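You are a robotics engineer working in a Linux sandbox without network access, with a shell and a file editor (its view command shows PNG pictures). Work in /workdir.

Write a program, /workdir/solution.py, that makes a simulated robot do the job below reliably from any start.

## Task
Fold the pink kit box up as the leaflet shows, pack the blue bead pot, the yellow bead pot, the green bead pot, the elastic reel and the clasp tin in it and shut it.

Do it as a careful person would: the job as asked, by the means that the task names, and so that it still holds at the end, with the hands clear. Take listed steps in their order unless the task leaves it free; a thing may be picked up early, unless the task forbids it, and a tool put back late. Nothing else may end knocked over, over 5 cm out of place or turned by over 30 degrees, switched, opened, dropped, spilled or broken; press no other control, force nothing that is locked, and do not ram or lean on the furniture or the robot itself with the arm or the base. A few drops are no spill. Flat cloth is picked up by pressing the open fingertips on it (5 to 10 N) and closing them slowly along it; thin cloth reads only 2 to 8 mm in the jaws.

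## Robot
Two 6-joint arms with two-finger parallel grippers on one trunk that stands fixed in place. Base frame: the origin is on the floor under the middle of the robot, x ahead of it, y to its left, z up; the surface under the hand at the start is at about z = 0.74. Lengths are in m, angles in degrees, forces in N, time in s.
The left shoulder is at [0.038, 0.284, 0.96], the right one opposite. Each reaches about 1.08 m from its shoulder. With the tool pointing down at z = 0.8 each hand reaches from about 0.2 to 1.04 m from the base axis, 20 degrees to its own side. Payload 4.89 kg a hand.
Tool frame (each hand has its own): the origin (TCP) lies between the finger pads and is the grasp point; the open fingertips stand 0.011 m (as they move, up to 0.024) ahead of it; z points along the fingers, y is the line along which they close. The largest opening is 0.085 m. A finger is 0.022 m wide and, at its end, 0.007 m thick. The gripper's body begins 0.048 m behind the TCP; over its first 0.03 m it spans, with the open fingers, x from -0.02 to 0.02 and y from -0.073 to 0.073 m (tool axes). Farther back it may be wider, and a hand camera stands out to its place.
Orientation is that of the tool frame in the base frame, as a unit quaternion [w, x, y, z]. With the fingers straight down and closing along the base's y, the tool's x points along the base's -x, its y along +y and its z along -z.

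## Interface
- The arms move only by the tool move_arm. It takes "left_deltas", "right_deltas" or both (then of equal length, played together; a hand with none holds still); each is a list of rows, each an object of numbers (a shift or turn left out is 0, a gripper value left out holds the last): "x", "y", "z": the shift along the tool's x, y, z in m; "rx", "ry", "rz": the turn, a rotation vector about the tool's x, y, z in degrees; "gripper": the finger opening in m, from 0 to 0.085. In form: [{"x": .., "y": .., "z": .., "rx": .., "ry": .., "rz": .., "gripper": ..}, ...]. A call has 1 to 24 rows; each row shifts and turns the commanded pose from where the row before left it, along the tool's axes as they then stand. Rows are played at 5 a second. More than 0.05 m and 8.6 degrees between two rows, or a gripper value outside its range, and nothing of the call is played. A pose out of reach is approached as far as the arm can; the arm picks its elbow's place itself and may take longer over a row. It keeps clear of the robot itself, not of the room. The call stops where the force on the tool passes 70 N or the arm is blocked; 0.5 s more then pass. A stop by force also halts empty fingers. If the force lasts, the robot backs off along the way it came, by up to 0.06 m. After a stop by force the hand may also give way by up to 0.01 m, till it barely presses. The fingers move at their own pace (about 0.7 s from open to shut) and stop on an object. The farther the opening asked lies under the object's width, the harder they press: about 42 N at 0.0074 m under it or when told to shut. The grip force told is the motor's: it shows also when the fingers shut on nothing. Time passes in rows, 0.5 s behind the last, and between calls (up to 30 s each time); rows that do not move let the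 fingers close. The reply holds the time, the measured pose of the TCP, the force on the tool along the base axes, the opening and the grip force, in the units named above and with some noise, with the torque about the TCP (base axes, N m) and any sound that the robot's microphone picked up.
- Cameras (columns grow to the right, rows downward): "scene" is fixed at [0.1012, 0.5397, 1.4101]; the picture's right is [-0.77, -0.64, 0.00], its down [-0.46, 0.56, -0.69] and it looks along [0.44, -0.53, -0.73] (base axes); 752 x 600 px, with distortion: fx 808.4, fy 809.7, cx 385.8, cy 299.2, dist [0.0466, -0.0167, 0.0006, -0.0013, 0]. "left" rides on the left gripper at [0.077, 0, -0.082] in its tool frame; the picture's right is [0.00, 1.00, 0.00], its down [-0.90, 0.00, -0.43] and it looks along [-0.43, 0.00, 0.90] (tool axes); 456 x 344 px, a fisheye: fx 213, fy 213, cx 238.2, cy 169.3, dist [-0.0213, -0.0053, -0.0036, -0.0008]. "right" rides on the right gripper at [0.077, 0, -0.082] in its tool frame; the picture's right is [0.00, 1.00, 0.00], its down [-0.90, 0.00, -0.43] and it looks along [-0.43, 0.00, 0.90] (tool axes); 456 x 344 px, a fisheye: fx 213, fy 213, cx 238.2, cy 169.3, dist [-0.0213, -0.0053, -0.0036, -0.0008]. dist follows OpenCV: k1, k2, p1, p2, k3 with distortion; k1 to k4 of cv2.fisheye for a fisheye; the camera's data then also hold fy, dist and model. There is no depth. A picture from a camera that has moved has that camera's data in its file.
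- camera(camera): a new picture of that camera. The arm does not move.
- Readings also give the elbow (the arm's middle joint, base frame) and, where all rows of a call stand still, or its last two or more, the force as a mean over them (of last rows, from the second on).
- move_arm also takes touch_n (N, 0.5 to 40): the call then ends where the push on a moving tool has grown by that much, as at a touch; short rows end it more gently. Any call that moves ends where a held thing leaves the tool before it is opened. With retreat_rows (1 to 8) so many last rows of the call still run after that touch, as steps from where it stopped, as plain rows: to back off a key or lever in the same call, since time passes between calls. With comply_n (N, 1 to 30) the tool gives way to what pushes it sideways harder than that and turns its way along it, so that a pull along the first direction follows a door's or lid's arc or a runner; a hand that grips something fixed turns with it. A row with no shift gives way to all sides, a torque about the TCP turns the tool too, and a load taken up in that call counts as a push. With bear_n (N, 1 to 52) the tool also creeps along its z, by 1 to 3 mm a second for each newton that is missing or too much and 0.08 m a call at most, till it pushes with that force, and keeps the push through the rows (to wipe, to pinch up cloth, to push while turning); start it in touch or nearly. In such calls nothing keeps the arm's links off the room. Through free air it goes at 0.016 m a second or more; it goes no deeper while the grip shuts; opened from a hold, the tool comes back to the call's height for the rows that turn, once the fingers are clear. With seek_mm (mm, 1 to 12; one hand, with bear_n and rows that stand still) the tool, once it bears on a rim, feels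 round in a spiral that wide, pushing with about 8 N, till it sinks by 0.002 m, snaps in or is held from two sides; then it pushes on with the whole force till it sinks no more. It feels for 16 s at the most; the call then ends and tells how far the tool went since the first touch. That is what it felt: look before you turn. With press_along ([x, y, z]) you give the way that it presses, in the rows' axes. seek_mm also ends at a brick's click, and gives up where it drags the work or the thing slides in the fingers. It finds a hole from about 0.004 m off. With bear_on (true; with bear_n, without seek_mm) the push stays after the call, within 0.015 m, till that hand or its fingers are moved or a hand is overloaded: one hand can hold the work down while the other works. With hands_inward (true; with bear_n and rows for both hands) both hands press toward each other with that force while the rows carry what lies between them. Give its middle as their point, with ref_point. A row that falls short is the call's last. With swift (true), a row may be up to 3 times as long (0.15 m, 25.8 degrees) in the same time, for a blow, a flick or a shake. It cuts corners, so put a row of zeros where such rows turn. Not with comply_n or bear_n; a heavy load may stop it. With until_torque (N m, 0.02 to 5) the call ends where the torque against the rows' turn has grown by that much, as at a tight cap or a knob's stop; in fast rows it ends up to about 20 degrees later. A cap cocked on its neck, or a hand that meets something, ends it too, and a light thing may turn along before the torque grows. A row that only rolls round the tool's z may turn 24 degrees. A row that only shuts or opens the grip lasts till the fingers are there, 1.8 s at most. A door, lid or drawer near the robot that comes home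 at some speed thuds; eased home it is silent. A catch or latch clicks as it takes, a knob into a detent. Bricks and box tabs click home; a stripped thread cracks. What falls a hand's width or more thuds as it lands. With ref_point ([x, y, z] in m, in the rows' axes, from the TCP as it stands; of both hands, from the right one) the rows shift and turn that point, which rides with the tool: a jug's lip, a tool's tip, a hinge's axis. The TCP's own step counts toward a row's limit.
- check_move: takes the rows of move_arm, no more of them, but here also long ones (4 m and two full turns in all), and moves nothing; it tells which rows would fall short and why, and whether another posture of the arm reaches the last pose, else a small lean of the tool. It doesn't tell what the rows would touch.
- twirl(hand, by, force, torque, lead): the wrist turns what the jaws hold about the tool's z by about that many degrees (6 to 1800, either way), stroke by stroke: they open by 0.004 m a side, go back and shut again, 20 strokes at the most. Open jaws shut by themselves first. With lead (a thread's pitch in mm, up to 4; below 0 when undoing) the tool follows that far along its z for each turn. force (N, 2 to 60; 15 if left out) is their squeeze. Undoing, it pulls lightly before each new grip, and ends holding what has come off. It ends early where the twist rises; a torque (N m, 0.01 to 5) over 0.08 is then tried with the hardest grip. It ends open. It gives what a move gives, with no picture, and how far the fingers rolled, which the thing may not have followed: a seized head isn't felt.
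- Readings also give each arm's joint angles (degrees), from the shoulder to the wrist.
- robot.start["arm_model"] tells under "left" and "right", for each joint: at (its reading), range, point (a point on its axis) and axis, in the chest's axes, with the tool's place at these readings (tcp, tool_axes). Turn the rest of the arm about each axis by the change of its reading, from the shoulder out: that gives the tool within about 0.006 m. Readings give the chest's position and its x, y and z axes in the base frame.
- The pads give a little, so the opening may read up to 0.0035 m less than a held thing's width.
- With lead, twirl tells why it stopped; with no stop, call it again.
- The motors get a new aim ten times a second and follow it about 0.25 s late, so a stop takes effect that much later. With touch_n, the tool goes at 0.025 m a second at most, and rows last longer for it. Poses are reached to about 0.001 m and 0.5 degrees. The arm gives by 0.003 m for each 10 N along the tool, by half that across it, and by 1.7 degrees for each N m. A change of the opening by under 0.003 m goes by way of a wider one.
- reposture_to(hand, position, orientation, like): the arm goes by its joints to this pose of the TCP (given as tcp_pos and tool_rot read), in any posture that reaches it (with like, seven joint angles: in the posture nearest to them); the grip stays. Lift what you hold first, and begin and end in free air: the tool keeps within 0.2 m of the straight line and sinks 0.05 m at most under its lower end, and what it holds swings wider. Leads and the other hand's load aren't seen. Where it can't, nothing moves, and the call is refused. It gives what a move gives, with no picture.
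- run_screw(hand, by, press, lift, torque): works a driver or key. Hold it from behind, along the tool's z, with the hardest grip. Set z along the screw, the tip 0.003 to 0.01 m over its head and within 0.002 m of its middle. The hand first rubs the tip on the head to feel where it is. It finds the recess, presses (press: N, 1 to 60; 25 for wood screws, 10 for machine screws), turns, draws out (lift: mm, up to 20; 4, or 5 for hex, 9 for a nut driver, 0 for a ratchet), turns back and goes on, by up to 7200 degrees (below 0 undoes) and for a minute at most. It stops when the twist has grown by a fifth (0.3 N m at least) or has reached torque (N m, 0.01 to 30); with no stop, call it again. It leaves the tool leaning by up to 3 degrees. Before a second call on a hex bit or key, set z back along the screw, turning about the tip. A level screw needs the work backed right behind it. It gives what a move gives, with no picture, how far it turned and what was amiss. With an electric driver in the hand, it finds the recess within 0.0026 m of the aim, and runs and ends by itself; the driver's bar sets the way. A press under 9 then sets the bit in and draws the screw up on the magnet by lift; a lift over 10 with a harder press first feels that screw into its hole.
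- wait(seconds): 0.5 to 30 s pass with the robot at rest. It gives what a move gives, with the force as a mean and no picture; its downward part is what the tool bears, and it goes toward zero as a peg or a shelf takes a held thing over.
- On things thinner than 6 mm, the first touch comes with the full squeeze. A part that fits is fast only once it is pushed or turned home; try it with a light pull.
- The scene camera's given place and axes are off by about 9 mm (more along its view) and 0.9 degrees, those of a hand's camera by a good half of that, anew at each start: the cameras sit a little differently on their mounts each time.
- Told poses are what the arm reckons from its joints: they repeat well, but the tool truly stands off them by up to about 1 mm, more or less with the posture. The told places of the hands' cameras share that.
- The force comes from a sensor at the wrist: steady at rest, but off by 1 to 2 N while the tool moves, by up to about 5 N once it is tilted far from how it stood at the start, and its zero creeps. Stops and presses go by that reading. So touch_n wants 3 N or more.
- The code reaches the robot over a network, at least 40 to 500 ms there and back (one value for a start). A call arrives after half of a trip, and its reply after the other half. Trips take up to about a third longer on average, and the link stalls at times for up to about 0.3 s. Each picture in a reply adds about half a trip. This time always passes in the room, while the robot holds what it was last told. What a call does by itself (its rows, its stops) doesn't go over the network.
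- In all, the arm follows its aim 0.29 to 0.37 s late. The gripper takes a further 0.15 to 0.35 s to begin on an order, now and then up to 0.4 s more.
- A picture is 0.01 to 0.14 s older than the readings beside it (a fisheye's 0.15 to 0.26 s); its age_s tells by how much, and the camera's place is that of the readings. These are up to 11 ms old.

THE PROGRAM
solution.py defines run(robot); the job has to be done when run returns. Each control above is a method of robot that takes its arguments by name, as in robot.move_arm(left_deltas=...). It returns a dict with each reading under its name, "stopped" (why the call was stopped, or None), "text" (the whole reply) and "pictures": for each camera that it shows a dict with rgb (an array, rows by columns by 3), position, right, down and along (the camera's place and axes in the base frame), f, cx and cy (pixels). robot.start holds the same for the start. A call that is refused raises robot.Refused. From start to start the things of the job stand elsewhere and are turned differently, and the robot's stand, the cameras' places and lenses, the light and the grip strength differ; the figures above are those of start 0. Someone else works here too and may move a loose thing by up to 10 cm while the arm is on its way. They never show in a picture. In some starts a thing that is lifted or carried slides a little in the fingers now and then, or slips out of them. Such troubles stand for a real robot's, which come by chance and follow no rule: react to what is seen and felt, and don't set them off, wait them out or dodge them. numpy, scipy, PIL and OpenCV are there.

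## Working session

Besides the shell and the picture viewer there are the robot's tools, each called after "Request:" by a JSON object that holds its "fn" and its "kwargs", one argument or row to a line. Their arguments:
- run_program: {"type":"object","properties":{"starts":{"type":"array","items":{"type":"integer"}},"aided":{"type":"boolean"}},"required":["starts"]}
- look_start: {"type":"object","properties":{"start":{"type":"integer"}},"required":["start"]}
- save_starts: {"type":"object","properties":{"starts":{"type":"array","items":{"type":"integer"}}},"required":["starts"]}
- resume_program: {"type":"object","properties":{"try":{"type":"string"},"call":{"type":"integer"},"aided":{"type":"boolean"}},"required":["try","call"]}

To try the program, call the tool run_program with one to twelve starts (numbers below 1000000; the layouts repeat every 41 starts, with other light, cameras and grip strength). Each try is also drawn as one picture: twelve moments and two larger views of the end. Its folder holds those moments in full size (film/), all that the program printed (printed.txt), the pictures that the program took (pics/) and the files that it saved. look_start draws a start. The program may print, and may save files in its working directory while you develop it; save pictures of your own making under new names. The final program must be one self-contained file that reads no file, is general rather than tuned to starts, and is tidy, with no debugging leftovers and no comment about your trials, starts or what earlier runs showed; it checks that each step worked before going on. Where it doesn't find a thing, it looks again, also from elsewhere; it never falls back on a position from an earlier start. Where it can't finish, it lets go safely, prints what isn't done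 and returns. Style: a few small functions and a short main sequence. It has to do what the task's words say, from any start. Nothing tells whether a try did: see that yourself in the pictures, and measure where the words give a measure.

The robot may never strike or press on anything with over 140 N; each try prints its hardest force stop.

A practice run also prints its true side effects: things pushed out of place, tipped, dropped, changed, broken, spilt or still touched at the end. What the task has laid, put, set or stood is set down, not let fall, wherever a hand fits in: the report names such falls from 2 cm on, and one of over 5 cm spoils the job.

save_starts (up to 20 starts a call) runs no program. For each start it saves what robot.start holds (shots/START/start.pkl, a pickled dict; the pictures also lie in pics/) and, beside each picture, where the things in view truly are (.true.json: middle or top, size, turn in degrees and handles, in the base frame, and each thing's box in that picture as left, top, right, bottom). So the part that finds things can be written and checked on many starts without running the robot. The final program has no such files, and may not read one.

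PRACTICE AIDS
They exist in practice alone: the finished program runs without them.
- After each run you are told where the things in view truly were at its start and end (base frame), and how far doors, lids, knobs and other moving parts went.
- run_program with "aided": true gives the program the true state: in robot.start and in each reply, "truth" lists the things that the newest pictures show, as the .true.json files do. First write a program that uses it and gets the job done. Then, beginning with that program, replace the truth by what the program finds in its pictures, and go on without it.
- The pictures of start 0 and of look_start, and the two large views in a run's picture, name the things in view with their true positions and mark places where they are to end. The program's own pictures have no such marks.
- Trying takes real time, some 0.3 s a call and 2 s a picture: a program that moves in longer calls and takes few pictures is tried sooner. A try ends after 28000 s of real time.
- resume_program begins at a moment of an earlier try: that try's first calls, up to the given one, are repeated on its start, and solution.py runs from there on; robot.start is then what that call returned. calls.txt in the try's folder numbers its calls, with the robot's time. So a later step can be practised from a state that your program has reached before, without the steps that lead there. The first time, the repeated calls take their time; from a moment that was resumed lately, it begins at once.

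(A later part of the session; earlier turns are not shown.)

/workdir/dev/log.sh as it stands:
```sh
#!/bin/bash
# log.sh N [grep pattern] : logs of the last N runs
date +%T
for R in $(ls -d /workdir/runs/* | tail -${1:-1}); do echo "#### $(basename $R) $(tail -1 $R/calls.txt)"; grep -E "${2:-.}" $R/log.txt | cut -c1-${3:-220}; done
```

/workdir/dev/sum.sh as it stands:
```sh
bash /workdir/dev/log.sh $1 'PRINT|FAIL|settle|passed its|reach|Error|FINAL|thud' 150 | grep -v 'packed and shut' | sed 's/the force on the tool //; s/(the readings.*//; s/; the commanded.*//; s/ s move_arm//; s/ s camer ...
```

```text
truly, at the end (base frame, m): pink kit box middle [0.432, 0.051, 0.741], turned 176.0 degrees; orange t-shirt middle [0.487, 0.424, 0.77], its own corners (two of the hem, then the upper outer ends) [[0.505, 0.416, 0.745], [0.471, 0.475, 0.745], [0.449, 0.511, 0.749], [0.553, 0.351, 0.745]], the middle of its top edge [0.487, 0.539, 0.745], 24% lying open; grey basket middle [0.48, 0.44, 0.76], turned -90.0 degrees; pink kit box wall top middle [0.437, 0.129, 0.792], turned to 84.1 degrees (shut 90.0, open 0.0); pink kit box front wall middle [0.437, 0.133, 0.767], turned to 89.5 degrees (shut 90.0, open 0.0); pink kit box inner wall middle [0.437, 0.126, 0.767], turned to 95.0 degrees (shut 90.0, open 0.0); pink kit box lid flap middle [0.436, 0.121, 0.771], turned to 87.2 degrees (shut 90.0, open 0.0)
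truly, parts that move: pink kit box left lid wing turns from 90 (shut) to 0 (open) degrees: 0 at the start, 0 to 154.5 on the way, 92.4 at the end; pink kit box inner wall turns from 90 (shut) to 0 (open) degrees: 0 at the start, 0 to 100 on the way, 95 at the end; pink kit box left back ear turns from 90 (shut) to 0 (open) degrees: 0 at the start, -32.3 to 167.1 on the way, 89.4 at the end; pink kit box wall top turns from 90 (shut) to 0 (open) degrees: -0 at the start, -0 to 96.9 on the way, 84.1 at the end; pink kit box left front ear turns from 90 (shut) to 0 (open) degrees: -0 at the start, -32.4 to 166.7 on the way, 89.6 at the end; pink kit box front wall turns from 90 (shut) to 0 (open) degrees: -0 at the start, -0.2 to 90.5 on the way, 89.5 at the end; pink kit box lid turns from 90 (shut) to 0 (open) degrees: 0 at the start, -1.3 to 92.5 on the way, 92.5 at the end; pink kit box lid flap turns from 90 (shut) to 0 (open) degrees: 0 at the start, 0 to 141.7 on the way, 87.2 at the end
The box is packed and shut.

start 31: the program ran to its end; ended at 683 s after 294 calls; force stops 0; side effects: none; picture: runs/062_start31/film.png
truly, at the start (base frame, m): pink kit box middle [0.429, 0.08, 0.741], turned 166.0 degrees; bead pot middle [0.665, 0.168, 0.748], turned -63.0 degrees; pink kit box inside top [0.429, 0.078, 0.743], turned 166.0 degrees; bead pot middle [0.66, 0.251, 0.748], turned 120.0 degrees; bead pot middle [0.64, 0.045, 0.748], turned 174.0 degrees; elastic reel middle [0.605, -0.093, 0.748], turned -4.0 degrees; clasp tin middle [0.56, -0.232, 0.748], turned -61.0 degrees; pink kit box inner wall middle [0.467, 0.239, 0.741], turned to 0.0 degrees (shut 90.0, open 0.0); pink kit box wall top middle [0.461, 0.211, 0.741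], turned to -0.0 degrees (shut 90.0, open 0.0); pink kit box front wall middle [0.454, 0.184, 0.741], turned to -0.0 degrees (shut 90.0, open 0.0); pink kit box left front ear middle [0.553, 0.161, 0.741], turned to -0.0 degrees (shut 90.0, open 0.0); pink kit box right front ear middle [0.356, 0.208, 0.741], turned to -0.0 degrees (shut 90.0, open 0.0); orange t-shirt middle [0.537, 0.424, 0.77], its own corners (two of the hem, then the upper outer ends) [[0.555, 0.417, 0.745], [0.521, 0.475, 0.745], [0.499, 0.511, 0.749], [0.603, 0.351, 0.745]], the middle of its top edge [0.537, 0.539, 0.745], 24% lying open; pink kit box left side middle [0.528, 0.056, 0.741], turned to -0.0 degrees (shut 90.0, open 0.0); grey basket middle [0.53, 0.44, 0.76], turned -90.0 degrees; pink kit box right side middle [0.33, 0.104, 0.741], turned to -0.0 degrees (shut 90.0, open 0.0)
truly, at the end (base frame, m): pink kit box middle [0.449, 0.05, 0.741], turned 173.0 degrees; orange t-shirt middle [0.537, 0.424, 0.77], its own corners (two of the hem, then the upper outer ends) [[0.555, 0.417, 0.745], [0.521, 0.475, 0.745], [0.499, 0.511, 0.749], [0.603, 0.351, 0.745]], the middle of its top edge [0.537, 0.539, 0.745], 24% lying open; grey basket middle [0.53, 0.44, 0.76], turned -90.0 degrees; pink kit box wall top middle [0.459, 0.128, 0.792], turned to 84.4 degrees (shut 90.0, open 0.0); pink kit box front wall middle [0.459, 0.131, 0.767], turned to 89.5 degrees (shut 90.0, open 0.0); pink kit box inner wall middle [0.459, 0.124, 0.767], turned to 94.7 degrees (shut 90.0, open 0.0); pink kit box lid flap middle [0.458, 0.119, 0.771], turned to 87.0 degrees (shut 90.0, open 0.0); pink kit box left front ear middle [0.506, 0.121, 0.767], turned to 89.6 degrees (shut 90.0, open 0.0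)
truly, parts that move: pink kit box inner wall turns from 90 (shut) to 0 (open) degrees: 0 at the start, 0 to 100 on the way, 94.7 at the end; pink kit box wall top turns from 90 (shut) to 0 (open) degrees: -0 at the start, -0 to 96.9 on the way, 84.4 at the end; pink kit box front wall turns from 90 (shut) to 0 (open) degrees: -0 at the start, -0.2 to 90.5 on the way, 89.5 at the end; pink kit box left front ear turns from 90 (shut) to 0 (open) degrees: -0 at the start, -27.9 to 167.2 on the way, 89.6 at the end; pink kit box right front ear turns from 90 (shut) to 0 (open) degrees: -0 at the start, -30.9 to 169.5 on the way, 89.6 at the end; pink kit box left side turns from 90 (shut) to 0 (open) degrees: -0 at the start, -0 to 146.7 on the way, 89.7 at the end; pink kit box right side turns from 90 (shut) to 0 (open) degrees: -0 at the start, -0 to 147.4 on the way, 89.7 at the end; pink kit box left lid wing turns from 90 (shut) to 0 (open) degrees: 0 at the start, 0 to 157.5 on the way, 94.3 at the end
The box is packed and shut.

start 33: the program ran to its end; ended at 745 s after 314 calls; force stops 0; side effects: none; picture: runs/062_start33/film.png
truly, at the start (base frame, m): pink kit box middle [0.391, 0.091, 0.741], turned 178.0 degrees; bead pot middle [0.557, 0.164, 0.748], turned -92.0 degrees; pink kit box inside top [0.391, 0.089, 0.743], turned 178.0 degrees; bead pot middle [0.581, 0.066, 0.748], turned -80.0 degrees; bead pot middle [0.57, 0.001, 0.748], turned -102.0 degrees; elastic reel middle [0.552, -0.132, 0.748], turned 110.0 degrees; clasp tin middle [0.613, -0.242, 0.748], turned -34.0 degrees; pink kit box left lid wing middle [0.477, -0.123, 0.741], turned to 0.0 degrees (shut 90.0, open 0.0); pink kit box left back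 ear middle [0.49, -0.018, 0.741], turned to 0.0 degrees (shut 90.0, open 0.0); pink kit box lid middle [0.386, -0.118, 0.741], turned to 0.0 degrees (shut 90.0, open 0.0); pink kit box lid flap middle [0.383, -0.214, 0.741], turned to 0.0 degrees (shut 90.0, open 0.0); orange t-shirt middle [0.487, 0.424, 0.77], its own corners (two of the hem, then the upper outer ends) [[0.505, 0.416, 0.745], [0.471, 0.475, 0.745], [0.449, 0.511, 0.749], [0.553, 0.351, 0.745]], the middle of its top edge [0.487, 0.539, 0.745], 24% lying open; pink kit box back wall middle [0.388, -0.016, 0.741], turned to -0.0 degrees (shut 90.0, open 0.0); pink kit box left front ear middle [0.495, 0.195, 0.741], turned to -0.0 degrees (shut 90.0, open 0.0); grey basket middle [0.48, 0.44, 0.76], turned -90.0 degrees; pink kit box inner wall middle [0.395, 0.254, 0.741], turned to 0.0 degrees (shut 90.0, open 0.0)
truly, at the end (base frame, m): pink kit box middle [0.4, 0.047, 0.741], turned -180.0 degrees; pink kit box inside top [0.4, 0.046, 0.743], turned -180.0 degrees; orange t-shirt middle [0.487, 0.424, 0.77], its own corners (two of the hem, then the upper outer ends) [[0.505, 0.416, 0.745], [0.471, 0.475, 0.745], [0.449, 0.511, 0.749], [0.553, 0.351, 0.745]], the middle of its top edge [0.487, 0.539, 0.745], 24% lying open; grey basket middle [0.48, 0.44, 0.76], turned -90.0 degrees; pink kit box wall top middle [0.4, 0.126, 0.792], turned to 83.2 degrees (shut 90.0, open 0.0); pink kit box front wall middle [0.4, 0.129, 0.767], turned to 89.5 degrees (shut 90.0, open 0.0); pink kit box inner wall middle [0.4, 0.122, 0.768], turned to 95.9 degrees (shut 90.0, open 0.0); pink kit box right front ear middle [0.352, 0.125, 0.767], turned to 89.6 degrees (shut 90.0, open 0.0); pink kit box lid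 flap middle [0.4, 0.117, 0.77], turned to 86.7 degrees (shut 90.0, open 0.0)
truly, parts that move: pink kit box left lid wing turns from 90 (shut) to 0 (open) degrees: 0 at the start, 0 to 150.6 on the way, 90 at the end; pink kit box left back ear turns from 90 (shut) to 0 (open) degrees: 0 at the start, -35.1 to 167.6 on the way, 89.4 at the end; pink kit box lid turns from 90 (shut) to 0 (open) degrees: 0 at the start, -1 to 93 on the way, 93 at the end; pink kit box lid flap turns from 90 (shut) to 0 (open) degrees: 0 at the start, 0 to 141.5 on the way, 86.7 at the end; pink kit box back wall turns from 90 (shut) to 0 (open) degrees: -0 at the start, -0.2 to 37.3 on the way, 37.3 at the end; pink kit box left front ear turns from 90 (shut) to 0 (open) degrees: -0 at the start, -35.1 to 168.2 on the way, 89.6 at the end; pink kit box inner wall turns from 90 (shut) to 0 (open) degrees: 0 at the start, 0 to 100 on the way, 95.9 at the end; pink kit box wall top turns from 90 (shut) to 0 (open) degrees: -0 at the start, -0 to 97.1 on the way, 83.2 at the end
The box is packed and shut.

start 34: the program ran to its end; ended at 713 s after 306 calls; force stops 0; side effects: none; picture: runs/062_start34/film.png
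truly, at the start (base frame, m): pink kit box middle [0.332, 0.122, 0.741], turned -174.0 degrees; bead pot middle [0.528, 0.241, 0.748], turned 73.0 degrees; pink kit box inside top [0.333, 0.12, 0.743], turned -174.0 degrees; bead pot middle [0.552, 0.317, 0.748], turned -148.0 degrees; bead pot middle [0.56, 0.131, 0.748], turned -50.0 degrees; elastic reel middle [0.567, -0.116, 0.748], turned -130.0 degrees; clasp tin middle [0.539, -0.029, 0.748], turned 101.0 degrees; pink kit box left lid wing middle [0.446, -0.079, 0.741], turned to 0.0 degrees (shut 90.0, open 0.0); orange t-shirt middle [0.437, 0.524, 0.77], its own corners (two of the hem, then the upper outer ends) [[0.455, 0.516, 0.745], [0.421, 0.575, 0.745], [0.399, 0.611, 0.749], [0.503, 0.451, 0.745]], the middle of its top edge [0.437, 0.639, 0.745], 24% lying open; pink kit box left front ear middle [0.422, 0.239, 0.741], turned to -0.0 degrees (shut 90.0, open 0.0); grey basket middle [0.43, 0.54, 0.76], turned -90.0 degrees; pink kit box lid flap middle [0.365, -0.182, 0.741], turned to 0.0 degrees (shut 90.0, open 0.0); pink kit box left back ear middle [0.445, 0.027, 0.741], turned to 0.0 degrees (shut 90.0, open 0.0); pink kit box lid middle [0.354, -0.086, 0.741], turned to 0.0 degrees (shut 90.0, open 0.0); pink kit box inner wall middle [0.315, 0.284, 0.741], turned to 0.0 degrees (shut 90.0, open 0.0); pink kit box wall top middle [0.318, 0.256, 0.741], turned to -0.0 degrees (shut 90.0, open 0.0)
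truly, at the end (base frame, m): pink kit box middle [0.398, 0.053, 0.741], turned 178.0 degrees; pink kit box inside top [0.398, 0.052, 0.743], turned 178.0 degrees; orange t-shirt middle [0.437, 0.524, 0.77], its own corners (two of the hem, then the upper outer ends) [[0.455, 0.516, 0.745], [0.421, 0.575, 0.745], [0.399, 0.611, 0.749], [0.503, 0.451, 0.745]], the middle of its top edge [0.437, 0.639, 0.745], 24% lying open; grey basket middle [0.43, 0.54, 0.76], turned -90.0 degrees; pink kit box wall top middle [0.401, 0.132, 0.792], turned to 84.1 degrees (shut 90.0, open 0.0); pink kit box front wall middle [0.401, 0.135, 0.767], turned to 89.5 degrees (shut 90.0, open 0.0); pink kit box lid flap middle [0.401, 0.124, 0.773], turned to 87.8 degrees (shut 90.0, open 0.0); pink kit box inner wall middle [0.401, 0.128, 0.767], turned to 95.0 degrees (shut 90.0, open 0.0)
truly, parts that move: pink kit box left lid wing turns from 90 (shut) to 0 (open) degrees: 0 at the start, 0 to 150.5 on the way, 89.9 at the end; pink kit box left front ear turns from 90 (shut) to 0 (open) degrees: -0 at the start, -27.9 to 166.4 on the way, 89.6 at the end; pink kit box lid flap turns from 90 (shut) to 0 (open) degrees: 0 at the start, 0 to 145.3 on the way, 87.8 at the end; pink kit box left back ear turns from 90 (shut) to 0 (open) degrees: 0 at the start, -27.9 to 166.3 on the way, 89.4 at the end; pink kit box lid turns from 90 (shut) to 0 (open) degrees: 0 at the start, -1.2 to 91.8 on the way, 91.8 at the end; pink kit box inner wall turns from 90 (shut) to 0 (open) degrees: 0 at the start, 0 to 99.9 on the way, 95 at the end; pink kit box wall top turns from 90 (shut) to 0 (open) degrees: -0 at the start, -0 to 96.4 on the way, 84.1 at the end; pink kit box front wall turns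 from 90 (shut) to 0 (open) degrees: -0 at the start, -0.2 to 90.5 on the way, 89.5 at the end
The box is packed and shut.

start 35: the program ran to its end; ended at 722 s after 296 calls; force stops 0; side effects: none; picture: runs/062_start35/film.png
truly, at the start (base frame, m): pink kit box middle [0.617, 0.092, 0.741], turned 133.0 degrees; bead pot middle [0.849, 0.081, 0.748], turned -18.0 degrees; pink kit box inside top [0.616, 0.09, 0.743], turned 133.0 degrees; bead pot middle [0.815, 0.013, 0.748], turned -146.0 degrees; bead pot middle [0.724, -0.068, 0.748], turned -139.0 degrees; elastic reel middle [0.657, -0.123, 0.748], turned -176.0 degrees; clasp tin middle [0.584, -0.193, 0.748], turned 78.0 degrees; leaflet middle [0.809, -0.202, 0.873], turned -138.0 degrees; pink kit box right front ear middle [0.627, 0.239, 0.741], turned to -0.0 degrees (shut 90.0, open 0.0); pink kit box left lid wing middle [0.525, -0.119, 0.741], turned to 0.0 degrees (shut 90.0, open 0.0); pink kit box right side middle [0.548, 0.166, 0.741], turned to -0.0 degrees (shut 90.0, open 0.0); pink kit box left back ear middle [0.609, -0.055, 0.741], turned to 0.0 degrees (shut 90.0, open 0.0); pink kit box front wall middle [0.695, 0.164, 0.741], turned to -0.0 degrees (shut 90.0, open 0.0); pink kit box wall top middle [0.716, 0.184, 0.741], turned to -0.0 degrees (shut 90.0, open 0.0); pink kit box inner wall middle [0.737, 0.203, 0.741], turned to 0.0 degrees (shut 90.0, open 0.0); pink kit box right back ear middle [0.47, 0.093, 0.741], turned to 0.0 degrees (shut 90.0, open 0.0)
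truly, at the end (base frame, m): pink kit box right side middle [0.58, 0.167, 0.767], turned to 89.6 degrees (shut 90.0, open 0.0); pink kit box right lid wing middle [0.581, 0.16, 0.772], turned to 92.6 degrees (shut 90.0, open 0.0)
truly, parts that move: pink kit box right front ear turns from 90 (shut) to 0 (open) degrees: -0 at the start, -31.2 to 171 on the way, 89.6 at the end; pink kit box left lid wing turns from 90 (shut) to 0 (open) degrees: 0 at the start, 0 to 156.6 on the way, 93.7 at the end; pink kit box right side turns from 90 (shut) to 0 (open) degrees: -0 at the start, -0 to 147.5 on the way, 89.6 at the end; pink kit box left back ear turns from 90 (shut) to 0 (open) degrees: 0 at the start, -27.9 to 168.8 on the way, 89.4 at the end; pink kit box front wall turns from 90 (shut) to 0 (open) degrees: -0 at the start, -0.1 to 90.6 on the way, 89.5 at the end; pink kit box wall top turns from 90 (shut) to 0 (open) degrees: -0 at the start, -0 to 97.9 on the way, 82.3 at the end; pink kit box inner wall turns from 90 (shut) to 0 (open) degrees: 0 at the start, 0 to 108.8 on the way, 96.8 at the end; pink kit box right back ear turns from 90 (shut) to 0 (open) degrees: 0 at the start, -31.1 to 169 on the way, 91.1 at the end
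The box is packed and shut.

start 38: the program ran to its end; ended at 816 s after 330 calls; force stops 0; side effects: none; picture: runs/062_start38/film.png
truly, at the start (base frame, m): pink kit box middle [0.317, 0.017, 0.741], turned 171.0 degrees; bead pot middle [0.499, 0.154, 0.748], turned 159.0 degrees; pink kit box inside top [0.317, 0.015, 0.743], turned 171.0 degrees; bead pot middle [0.557, 0.226, 0.748], turned -174.0 degrees; bead pot middle [0.514, 0.069, 0.748], turned -38.0 degrees; elastic reel middle [0.511, -0.061, 0.748], turned -81.0 degrees; clasp tin middle [0.479, -0.172, 0.748], turned 8.0 degrees; pink kit box left front ear middle [0.434, 0.108, 0.741], turned to -0.0 degrees (shut 90.0, open 0.0); leaflet middle [0.71, 0.037, 0.873], turned -90.0 degrees; pink kit box inner wall middle [0.342, 0.178, 0.741], turned to -0.0 degrees (shut 90.0, open 0.0); pink kit box left lid wing middle [0.375, -0.206, 0.741], turned to 0.0 degrees (shut 90.0, open 0.0); pink kit box wall top middle [0.338, 0.15, 0.741], turned to -0.0 degrees (shut 90.0, open 0.0); pink kit box front wall middle [0.333, 0.122, 0.741], turned to -0.0 degrees (shut 90.0, open 0.0); pink kit box left back ear middle [0.401, -0.104, 0.741], turned to 0.0 degrees (shut 90.0, open 0.0); orange t-shirt middle [0.437, 0.474, 0.77], its own corners (two of the hem, then the upper outer ends) [[0.455, 0.466, 0.745], [0.421, 0.525, 0.745], [0.399, 0.561, 0.749], [0.503, 0.401, 0.745]], the middle of its top edge [0.437, 0.589, 0.745], 24% lying open; pink kit box left side middle [0.418, 0.001, 0.741], turned to -0.0 degrees (shut 90.0, open 0.0)
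truly, at the end (base frame, m): pink kit box inside top [0.365, 0.139, 0.743], turned -179.0 degrees; orange t-shirt middle [0.437, 0.474, 0.77], its own corners (two of the hem, then the upper outer ends) [[0.455, 0.466, 0.745], [0.421, 0.525, 0.745], [0.399, 0.561, 0.749], [0.503, 0.401, 0.745]], the middle of its top edge [0.437, 0.589, 0.745], 24% lying open; grey basket middle [0.43, 0.49, 0.76], turned -90.0 degrees; pink kit box wall top middle [0.363, 0.22, 0.792], turned to 84.9 degrees (shut 90.0, open 0.0); pink kit box front wall middle [0.363, 0.223, 0.767], turned to 89.4 degrees (shut 90.0, open 0.0); pink kit box lid flap middle [0.364, 0.211, 0.773], turned to 87.6 degrees (shut 90.0, open 0.0); pink kit box inner wall middle [0.364, 0.216, 0.767], turned to 94.3 degrees (shut 90.0, open 0.0); pink kit box lid middle [0.366, 0.134, 0.792], turned to 92.0 degrees (shut 90.0, open 0.0); pink kit box left side middle [0.442, 0.143, 0.767], turned to 89.7 degrees (shut 90.0, open 0.0); pink kit box right lid wing middle [0.293, 0.135, 0.773], turned to 88.8 degrees (shut 90.0, open 0.0); pink kit box right side middle [0.289, 0.139, 0.767], turned to 89.7 degrees (shut 90.0, open 0.0)
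truly, parts that move: pink kit box left front ear turns from 90 (shut) to 0 (open) degrees: -0 at the start, -31.2 to 167.4 on the way, 89.6 at the end; pink kit box inner wall turns from 90 (shut) to 0 (open) degrees: -0 at the start, -0 to 99.5 on the way, 94.3 at the end; pink kit box left lid wing turns from 90 (shut) to 0 (open) degrees: 0 at the start, 0 to 155.4 on the way, 92.9 at the end; pink kit box wall top turns from 90 (shut) to 0 (open) degrees: -0 at the start, -0 to 97.8 on the way, 84.9 at the end; pink kit box front wall turns from 90 (shut) to 0 (open) degrees: -0 at the start, -0.2 to 90.6 on the way, 89.4 at the end; pink kit box left back ear turns from 90 (shut) to 0 (open) degrees: 0 at the start, -31.1 to 170.5 on the way, 89.4 at the end; pink kit box left side turns from 90 (shut) to 0 (open) degrees: -0 at the start, -0 to 147.5 on the way, 89.7 at the end; pink kit box lid turns from 90 (shut) to 0 (open) degrees: -0 at the start, -1.3 to 92 on the way, 92 at the end
blue bead pot packed: something is in the way of the blue bead pot
The box is packed and shut.
```

```bash
cd /workdir && bash dev/sum.sh 12 | grep -v settle
```

```text
20:51:27
#### 062_start19 280 653.5
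FINAL fw90 wt84 iw95 bw38 lid93 flap87 rs90 rw89 rfe90 rbe88 ls90 lw89 lfe90 lbe89
FINAL 277 b-44,6,11 b-6,7,11 b44,7,11 c-1,48,11 e-2,-41,11
#### 062_start25 284 690.3
FINAL fw90 wt84 iw95 bw87 lid93 flap87 rs90 rw89 rfe90 rbe89 ls90 lw89 lfe90 lbe89
FINAL 281 b-40,7,11 b2,4,11 b45,8,11 c0,49,11 e-1,-40,11
#### 062_start26 295 693.1
  [291] ['shut', 'lift'] right hand out of reach, approached as far as the arm can: row 3 (row 3: joint 3 at its end (1 is at the shoulder); short by 
FINAL fw89 wt85 iw94 bw88 lid93 flap86 rs90 rw92 rfe90 rbe89 ls90 lw92 lfe90 lbe89
FINAL 292 b-41,6,11 b5,6,11 b50,5,11 c5,49,11 e4,-42,11
#### 062_start27 284 668.5
FINAL fw90 wt84 iw96 bw36 lid93 flap86 rs90 rw89 rfe90 rbe87 ls90 lw91 lfe90 lbe89
FINAL 281 b-2,4,11 b-47,8,11 b40,6,11 c2,49,11 e-1,-41,11
#### 062_start29 322 774.6
PRINT inner wall rolled over: stopped in row 7 (left hand): the held thing left the tool
FINAL fw90 wt84 iw96 bw36 lid92 flap88 rs90 rw90 rfe90 rbe88 ls90 lw93 lfe90 lbe89
FINAL 319 b-42,7,11 b2,4,11 b44,6,11 c0,47,11 e-1,-41,11
#### 062_start30 292 715.6
FINAL fw90 wt84 iw95 bw37 lid92 flap87 rs90 rw88 rfe90 rbe89 ls90 lw92 lfe90 lbe89
FINAL 289 b-41,5,11 b2,5,11 b45,5,11 c2,48,11 e-1,-43,11
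#### 062_start31 294 683.1
FINAL fw90 wt84 iw95 bw38 lid93 flap87 rs90 rw91 rfe90 rbe87 ls90 lw94 lfe90 lbe89
FINAL 291 b-42,6,11 b2,4,11 b46,6,11 c0,47,11 e0,-41,11
#### 062_start33 314 745.3
FINAL fw90 wt83 iw96 bw37 lid93 flap87 rs90 rw89 rfe90 rbe89 ls90 lw90 lfe90 lbe89
FINAL 311 b-46,7,11 b2,5,11 b41,5,11 c0,49,11 e-1,-44,11
#### 062_start34 306 712.4
FINAL fw90 wt84 iw95 bw37 lid92 flap88 rs90 rw88 rfe90 rbe88 ls90 lw90 lfe90 lbe89
FINAL 303 b-0,4,11 b-46,7,11 b41,5,11 c0,49,11 e0,-40,11
#### 062_start35 296 722.1
FINAL fw90 wt82 iw97 bw36 lid93 flap87 rs90 rw93 rfe90 rbe91 ls90 lw94 lfe90 lbe89
FINAL 293 b-41,5,11 b2,5,11 b46,4,11 c1,46,11 e1,-42,11
#### 062_start36 310 751.7
FINAL fw90 wt82 iw97 bw37 lid92 flap88 rs90 rw90 rfe90 rbe89 ls90 lw90 lfe90 lbe89
FINAL 307 b-2,6,11 b-40,7,11 b43,7,11 c1,48,11 e1,-41,11
#### 062_start38 330 815.6
PRINT blue bead pot packed: something is in the way of the blue bead pot
FINAL fw89 wt85 iw94 bw37 lid92 flap88 rs90 rw89 rfe90 rbe88 ls90 lw93 lfe90 lbe89
FINAL 327 b-44,-0,11 b0,3,11 b44,14,11 c-1,-41,11 e-1,48,11
```

```bash
cd /workdir; wc -l dev/src/*.py; cat dev/mk.py
```

```text
  165 dev/src/a_geo.py
  275 dev/src/b_see.py
  167 dev/src/c_arm.py
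  244 dev/src/d_cell.py
  462 dev/src/e_steps.py
 1313 total
"""mk.py [until=GOAL] [from=GOAL run=NNN] [final=1] [X=python]"""
import sys,glob,base64,pickle,zlib,os
a=dict(x.split('=',1) for x in sys.argv[1:])
src='\n\n'.join(open(f).read().strip('\n')+'\n' for f in sorted(glob.glob('/workdir/dev/src/*.py')))
if not a.get('final'):
    src=src.replace("        if total > ","        COST[0] = total\n        if total > ")
    state='';call=0
    if 'from' in a:
        R=glob.glob('/workdir/runs/%s'%a['run'])[0]
        raw=open('%s/state_%s.pk'%(R,a['from'].replace(' ','_')),'rb').read();state=base64.b64encode(raw).decode()
        call=pickle.loads(zlib.decompress(raw))['call'];print('resume',os.path.basename(R),'call',call)
    src+='\nUNTIL=%r;SKIP=[%r];CALL0=%d;STATE=%r\n'%(a.get('until'),a.get('from'),call,state)+open('/workdir/dev/dbg.py').read()
    if 'X' in a: src+='\n'+(open(a['X']).read() if os.path.exists(a['X']) else a['X'])+'\n'
open(a.get('out','/workdir/solution.py'),'w').write(src);compile(src,'s','exec')
```

```bash
cd /workdir; cat runs/062_start38/log.txt | cut -c1-200 | head -120
```

```text
== blank found  call 0 t 0 real 0
  14 survey err[-0.4 -1.2  0.2] cla:1 blu:2 gre:1 ela:1 yel:4
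  mounts [ 0.8 -0.7 -6.5  0.2 -0.3  0. ] [ 2.1 -2.  -7.5 -0.  -0.1 -0.4]
== right side up  call 14 t 23 real 45
  14 choose left spin 0 at [0. 0.] | other tip [-2.5 23.7 15.8] lean [-0.  0.] yaw 8 | cost 0.3 (0.0s)
  16 look err[-0.4 -1.2  0.2]
  22 look err[-0.6 -1.8  0.4] moved[-21.7   7.2  -0.8]
  22 choose left spin 0 at [ 7.6 -2. ] | other tip [-3.1  2.6  0.6] lean [-14.  26.] yaw 30 | cost 27.8 (0.6s)
  25 look err[-0.1 -2.2  0.6]
  37 look err[-0.1 -2.1 -0. ] moved[-3.  -0.4 -0.7] rs=87/88 rfe=-22/-18 rbe=-18/-18
== left side up  call 37 t 89 real 141
  37 choose left spin 0 at [0. 0.] | other tip [-8.1 21.8 19.9] lean [-8. 13.] yaw 22 | cost 0.8 (0.0s)
  39 look err[-0.1 -2.1 -0. ]
  45 look err[ 0.6 -0.5 -0.1] moved[-6.6 -3.8 -0.1]
  45 choose left spin 180 at [-7.6 -2. ] | other tip [4.3 2.6 0.9] lean [-19.  34.] yaw 6 | cost 3.4 (0.6s)
  48 look err[-0.2 -0.8 -0.3]
  60 look err[-1.  -0.6  0.2] ls=86/88 lfe=-16/-15 lbe=-15/-15
== right back ear in  call 60 t 152 real 291
  60 choose right spin 90 at [0. 0.] | other tip [-1.4 -3.   0.6] lean [-10. -17.] yaw -2 | cost 2.4 (0.9s)
  63 look err[-1.6 -1.1  0.3]
  70 look err[-0.4 -0.3  0.2] rs=84/85 rbe=86/88
== left back ear in  call 70 t 175 real 336
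  70 choose right spin 120 at [0. 0.] | other tip [-1.4 -3.  -0.7] lean [-10. -17.] yaw -1 | cost -0.5 (0.9s)
  73 look err[-0.8 -0.3  0.1]
  79 look err[-0.7 -1.8  0.1] ls=79/82 lbe=91/90
== right front ear in  call 79 t 194 real 382
  80 choose left spin 120 at [0. 0.] | other tip [1.  3.5 0.6] lean [-20.   0.] yaw -0 | cost 3.2 (0.9s)
  83 look err[0.  0.1 0.2] ls=86/82
  91 look err[-0.1 -0.   0.1] rs=89/89 rfe=88/88
== left front ear in  call 91 t 224 real 435
  91 choose left spin 180 at [0. 0.] | other tip [-3.   2.4  0.6] lean [17. 10.] yaw 92 | cost 5.1 (0.9s)
  96 look err[-0.  -1.5 -0.1] rs=86/89
  104 look err[-0.2 -1.1  0. ] ls=79/88 lfe=86/88
== front wall up  call 104 t 260 real 489
  105 choose left spin 0 at [ 0.  -8.2] | other tip [1.1 4.  0.6] lean [-10.  17.] yaw 2 | cost 6.9 (0.2s)
  108 look err[ 0.  -0.6  0.2] ls=86/88
  118 look err[-0.6 -0.8 -0.2] moved[-1.7  0.6  0.6] fw=48/? wt=47/50 iw=17/17
== inner wall rolled over  call 118 t 298 real 547
  118 choose left spin 0 at [0. 0.] | other tip [0.6 3.5 0.7] lean [-10.  17.] yaw -28 | cost 6.8 (0.2s)
  122 look err[-0.9  0.9 -0.6] moved[-0.4  1.7 -0.5] fw=48/49
  [129] ['roll_front'] heard: click, click
== right wing in  call 131 t 332 real 592
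  132 choose left spin 0 at [0. 0.] | other tip [-1.5  9.8 13.3] lean [-8. 14.] yaw -21 | cost 0.4 (0.0s)
  134 look err[-0.1  2.1 -0.6] fw=90/90 wt=82/81 iw=97/98 lfe=90/90
  142 look err[-0.3 -0.1  0.3] moved[  -9.7 -130.6   -0. ]
  142 choose right spin 0 at [ 7.2 20.2] | other tip [-2.7 19.1  0.8] lean [-26. -14.] yaw -33 | cost 2.1 (0.4s)
  145 look err[-0.7 -0.4  0.3]
  157 look err[-0.8 -1.   0.3] moved[-3.2 -0.1 -0.1] rw=87/89
== left wing in  call 157 t 404 real 681
  157 choose left spin 0 at [-7.2 22.2] | other tip [ 2.7 24.7  0.6] lean [10. 17.] yaw -2 | cost 4.5 (0.6s)
  160 look err[ 0.2 -0.3  0.5] rw=90/89
  172 look err[-0.5 -0.3 -0.1] moved[ 3.3 -0.3  0.4] lw=94/93
== flap in  call 172 t 458 real 744
  172 choose left spin 0 at [0. 0.] | other tip [ 2.6 24.7 10. ] lean [10. 17.] yaw -2 | cost 1.7 (0.0s)
  175 look err[-0.5 -0.3 -0.1] lw=90/?
  183 look err[-0.8 -0.3 -0.5] moved[19.2 -1.1  9.6]
  183 choose right spin 0 at [ 0.  28.5] | other tip [ 0.6 18.5  0.7] lean [-10. -17.] yaw 28 | cost 2.7 (0.4s)
  186 look err[-0.6 -0.7 -0.5]
  197 look err[-0.9 -0.3 -0.7] flap=71/74
== back wall creased  call 197 t 518 real 815
  197 choose right spin 0 at [0. 0.] | other tip [-0.  -8.3  5.3] lean [  0. -10.] yaw -45 | cost 18.5 (0.0s)
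  200 look err[ 0.3  0.6 -0.3]
  210 look err[-0.5  1.1  0.7] moved[-1.8  2.5 -0.1] wt=82/85 iw=97/94 bw=17/? lid=-6/?
== back wall up  call 210 t 545 real 856
  210 choose right spin 180 at [0.  8.2] | other tip [-0.  -8.3  5.3] lean [  0. -10.] yaw -45 | cost 17.8 (0.0s)
  214 look err[-0.4  0.8 -0.7] moved[ 1.  -2.2 -0.4]
  223 look err[0.7 0.9 0.4] bw=41/?
== blue bead pot packed  call 223 t 587 real 914
  224 choose left spin 0 at [-13.5  -1.7] | other tip [ 0.2 29.6 10. ] lean [-3. 27.] yaw -91 | cost 2.8 (0.1s)
  226 note err[ 0.8  1.8 -0.6] bw=37/? lid=0/0 blu:3 gre:2 ela:3
  229 choose left spin 0 at [0.  0.4] | other tip [ 0.2 29.6 10. ] lean [-3. 27.] yaw -91 | cost 1.1 (0.0s)
  232 look err[ 0.8  1.8 -0.6]
  [234] ['pack', 'lower'] stopped in row 6 (left hand): the force on the tool changed by as much as was asked; the commanded pose now lies on the row's line, as far along as the tool got
  [238] ['pack', 'lower'] stopped in row 7 (left hand): the force on the tool changed by as much as was asked; the commanded pose now lies on the row's line, as far along as the tool got
PRINT blue bead pot packed: something is in the way of the blue bead pot
  242 look err[ 0.3 -2.1 -0.2] moved[-0.4 -4.   0.5]
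  242 choose left spin 0 at [-13.6  -0.8] | other tip [ 0.5 30.2 22. ] lean [-3. 27.] yaw -91 | cost 2.2 (0.1s)
  244 note err[ 0.3 -2.1 -0.2] bw=37/37 blu:1 ela:3
  247 choose left spin 0 at [0.  0.4] | other tip [ 0.5 30.2 22. ] lean [-3. 27.] yaw -91 | cost 1.2 (0.0s)
  250 look err[ 0.3 -2.1 -0.2]
  [252] ['pack', 'lower'] stopped in row 9 (left hand): the force on the tool changed by as much as was asked; the commanded pose now lies on the row's line, as far along as the tool got
== yellow bead pot packed  call 255 t 646 real 976
  255 choose left spin 0 at [-19.6  -8.2] | other tip [ 0.4 30.2 22. ] lean [-3. 27.] yaw -91 | cost 6.1 (0.0s)
  257 note err[ 0.3 -3.1 -0.2] yel:2 gre:2
  260 choose left spin 0 at [-4.3  0.4] | other tip [ 0.4 30.2 22. ] lean [-3. 27.] yaw -91 | cost 6.4 (0.0s)
  263 look err[ 0.3 -3.1 -0.2]
  [265] ['pack', 'lower'] stopped in row 9 (left hand): the force on the tool changed by as much as was asked; the commanded pose now lies on the row's line, as far along as the tool got
== green bead pot packed  call 268 t 669 real 998
  268 choose left spin 0 at [-15.    7.7] | other tip [ 0.4 30.2 22. ] lean [-3. 27.] yaw -91 | cost 6.0 (0.1s)
  270 note err[ 0.3 -3.1 -0.2] gre:2 ela:1
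  273 choose left spin 0 at [4.3 0.4] | other tip [ 0.4 30.2 22. ] lean [-3. 27.] yaw -91 | cost 6.4 (0.0s)
  276 look err[-0.   8.5 -0.1] moved[-0.3 11.7  0.1]
  [278] ['pack', 'lower'] stopped in row 9 (left hand): the force on the tool changed by as much as was asked; the commanded pose now lies on the row's line, as far along as the tool got
== elastic reel packed  call 281 t 692 real 1019
  281 choose right spin 0 at [-14.2  19.3] | other tip [ 4.3  0.5 10. ] lean [-0. -0.] yaw 0 | cost 8.1 (0.1s)
  283 note err[-0.   8.5 -0.1] ela:1
  286 choose right spin 0 at [0.  5.1] | other tip [ -2.6 -24.   26.7] lean [-0. -0.] yaw 0 | cost 8.0 (0.0s)
  290 look err[ 0.8 -2.8 -0.6] moved[  0.8 -11.3  -0.5]
  [292] ['pack', 'lower'] stopped in row 9 (right hand): the force on the tool changed by as much as was asked; the commanded pose now lies on the row's line, as far along as the tool got
== clasp tin packed  call 295 t 724 real 1049
  295 choose right spin 0 at [-11.3  31.4] | other tip [ -2.4 -22.9  26.7] lean [-0. -0.] yaw 0 | cost 7.4 (0.0s)
  297 note err[ 0.8 -1.8 -0.6] cla:0
  300 choose right spin 0 at [-0.  -3.9] | other tip [ -3.1 -25.4  28.4] lean [-0. -0.] yaw 0 | cost 6.3 (0.0s)
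  303 look err[ 0.8 -1.8 -0.6]
  [305] ['pack', 'lower'] stopped in row 9 (right hand): the force on the tool changed by as much as was asked; the commanded pose now lies on the row's line, as far along as the tool got
== lid shut  call 308 t 752 real 1072
  308 choose right spin 0 at [-3.   8.2] | other tip [-0.  -8.3  5.3] lean [  0. -26.] yaw -90 | cost 19.5 (0.0s)
  311 look err[ 0.1  1.4 -0.4] moved[-0.7  3.2  0.2]
  328 look err[0.6 1.4 0.4] bw=88/? lid=86/92 flap=87/88
== hands clear  call 328 t 808 real 1148
FINAL fw89 wt85 iw94 bw37 lid92 flap88 rs90 rw89 rfe90 rbe88 ls90 lw93 lfe90 lbe89
FINAL 327 b-44,-0,11 b0,3,11 b44,14,11 c-1,-41,11 e-1,48,11
PRINT The box is packed and shut.
end real 1153 20:31:37
```

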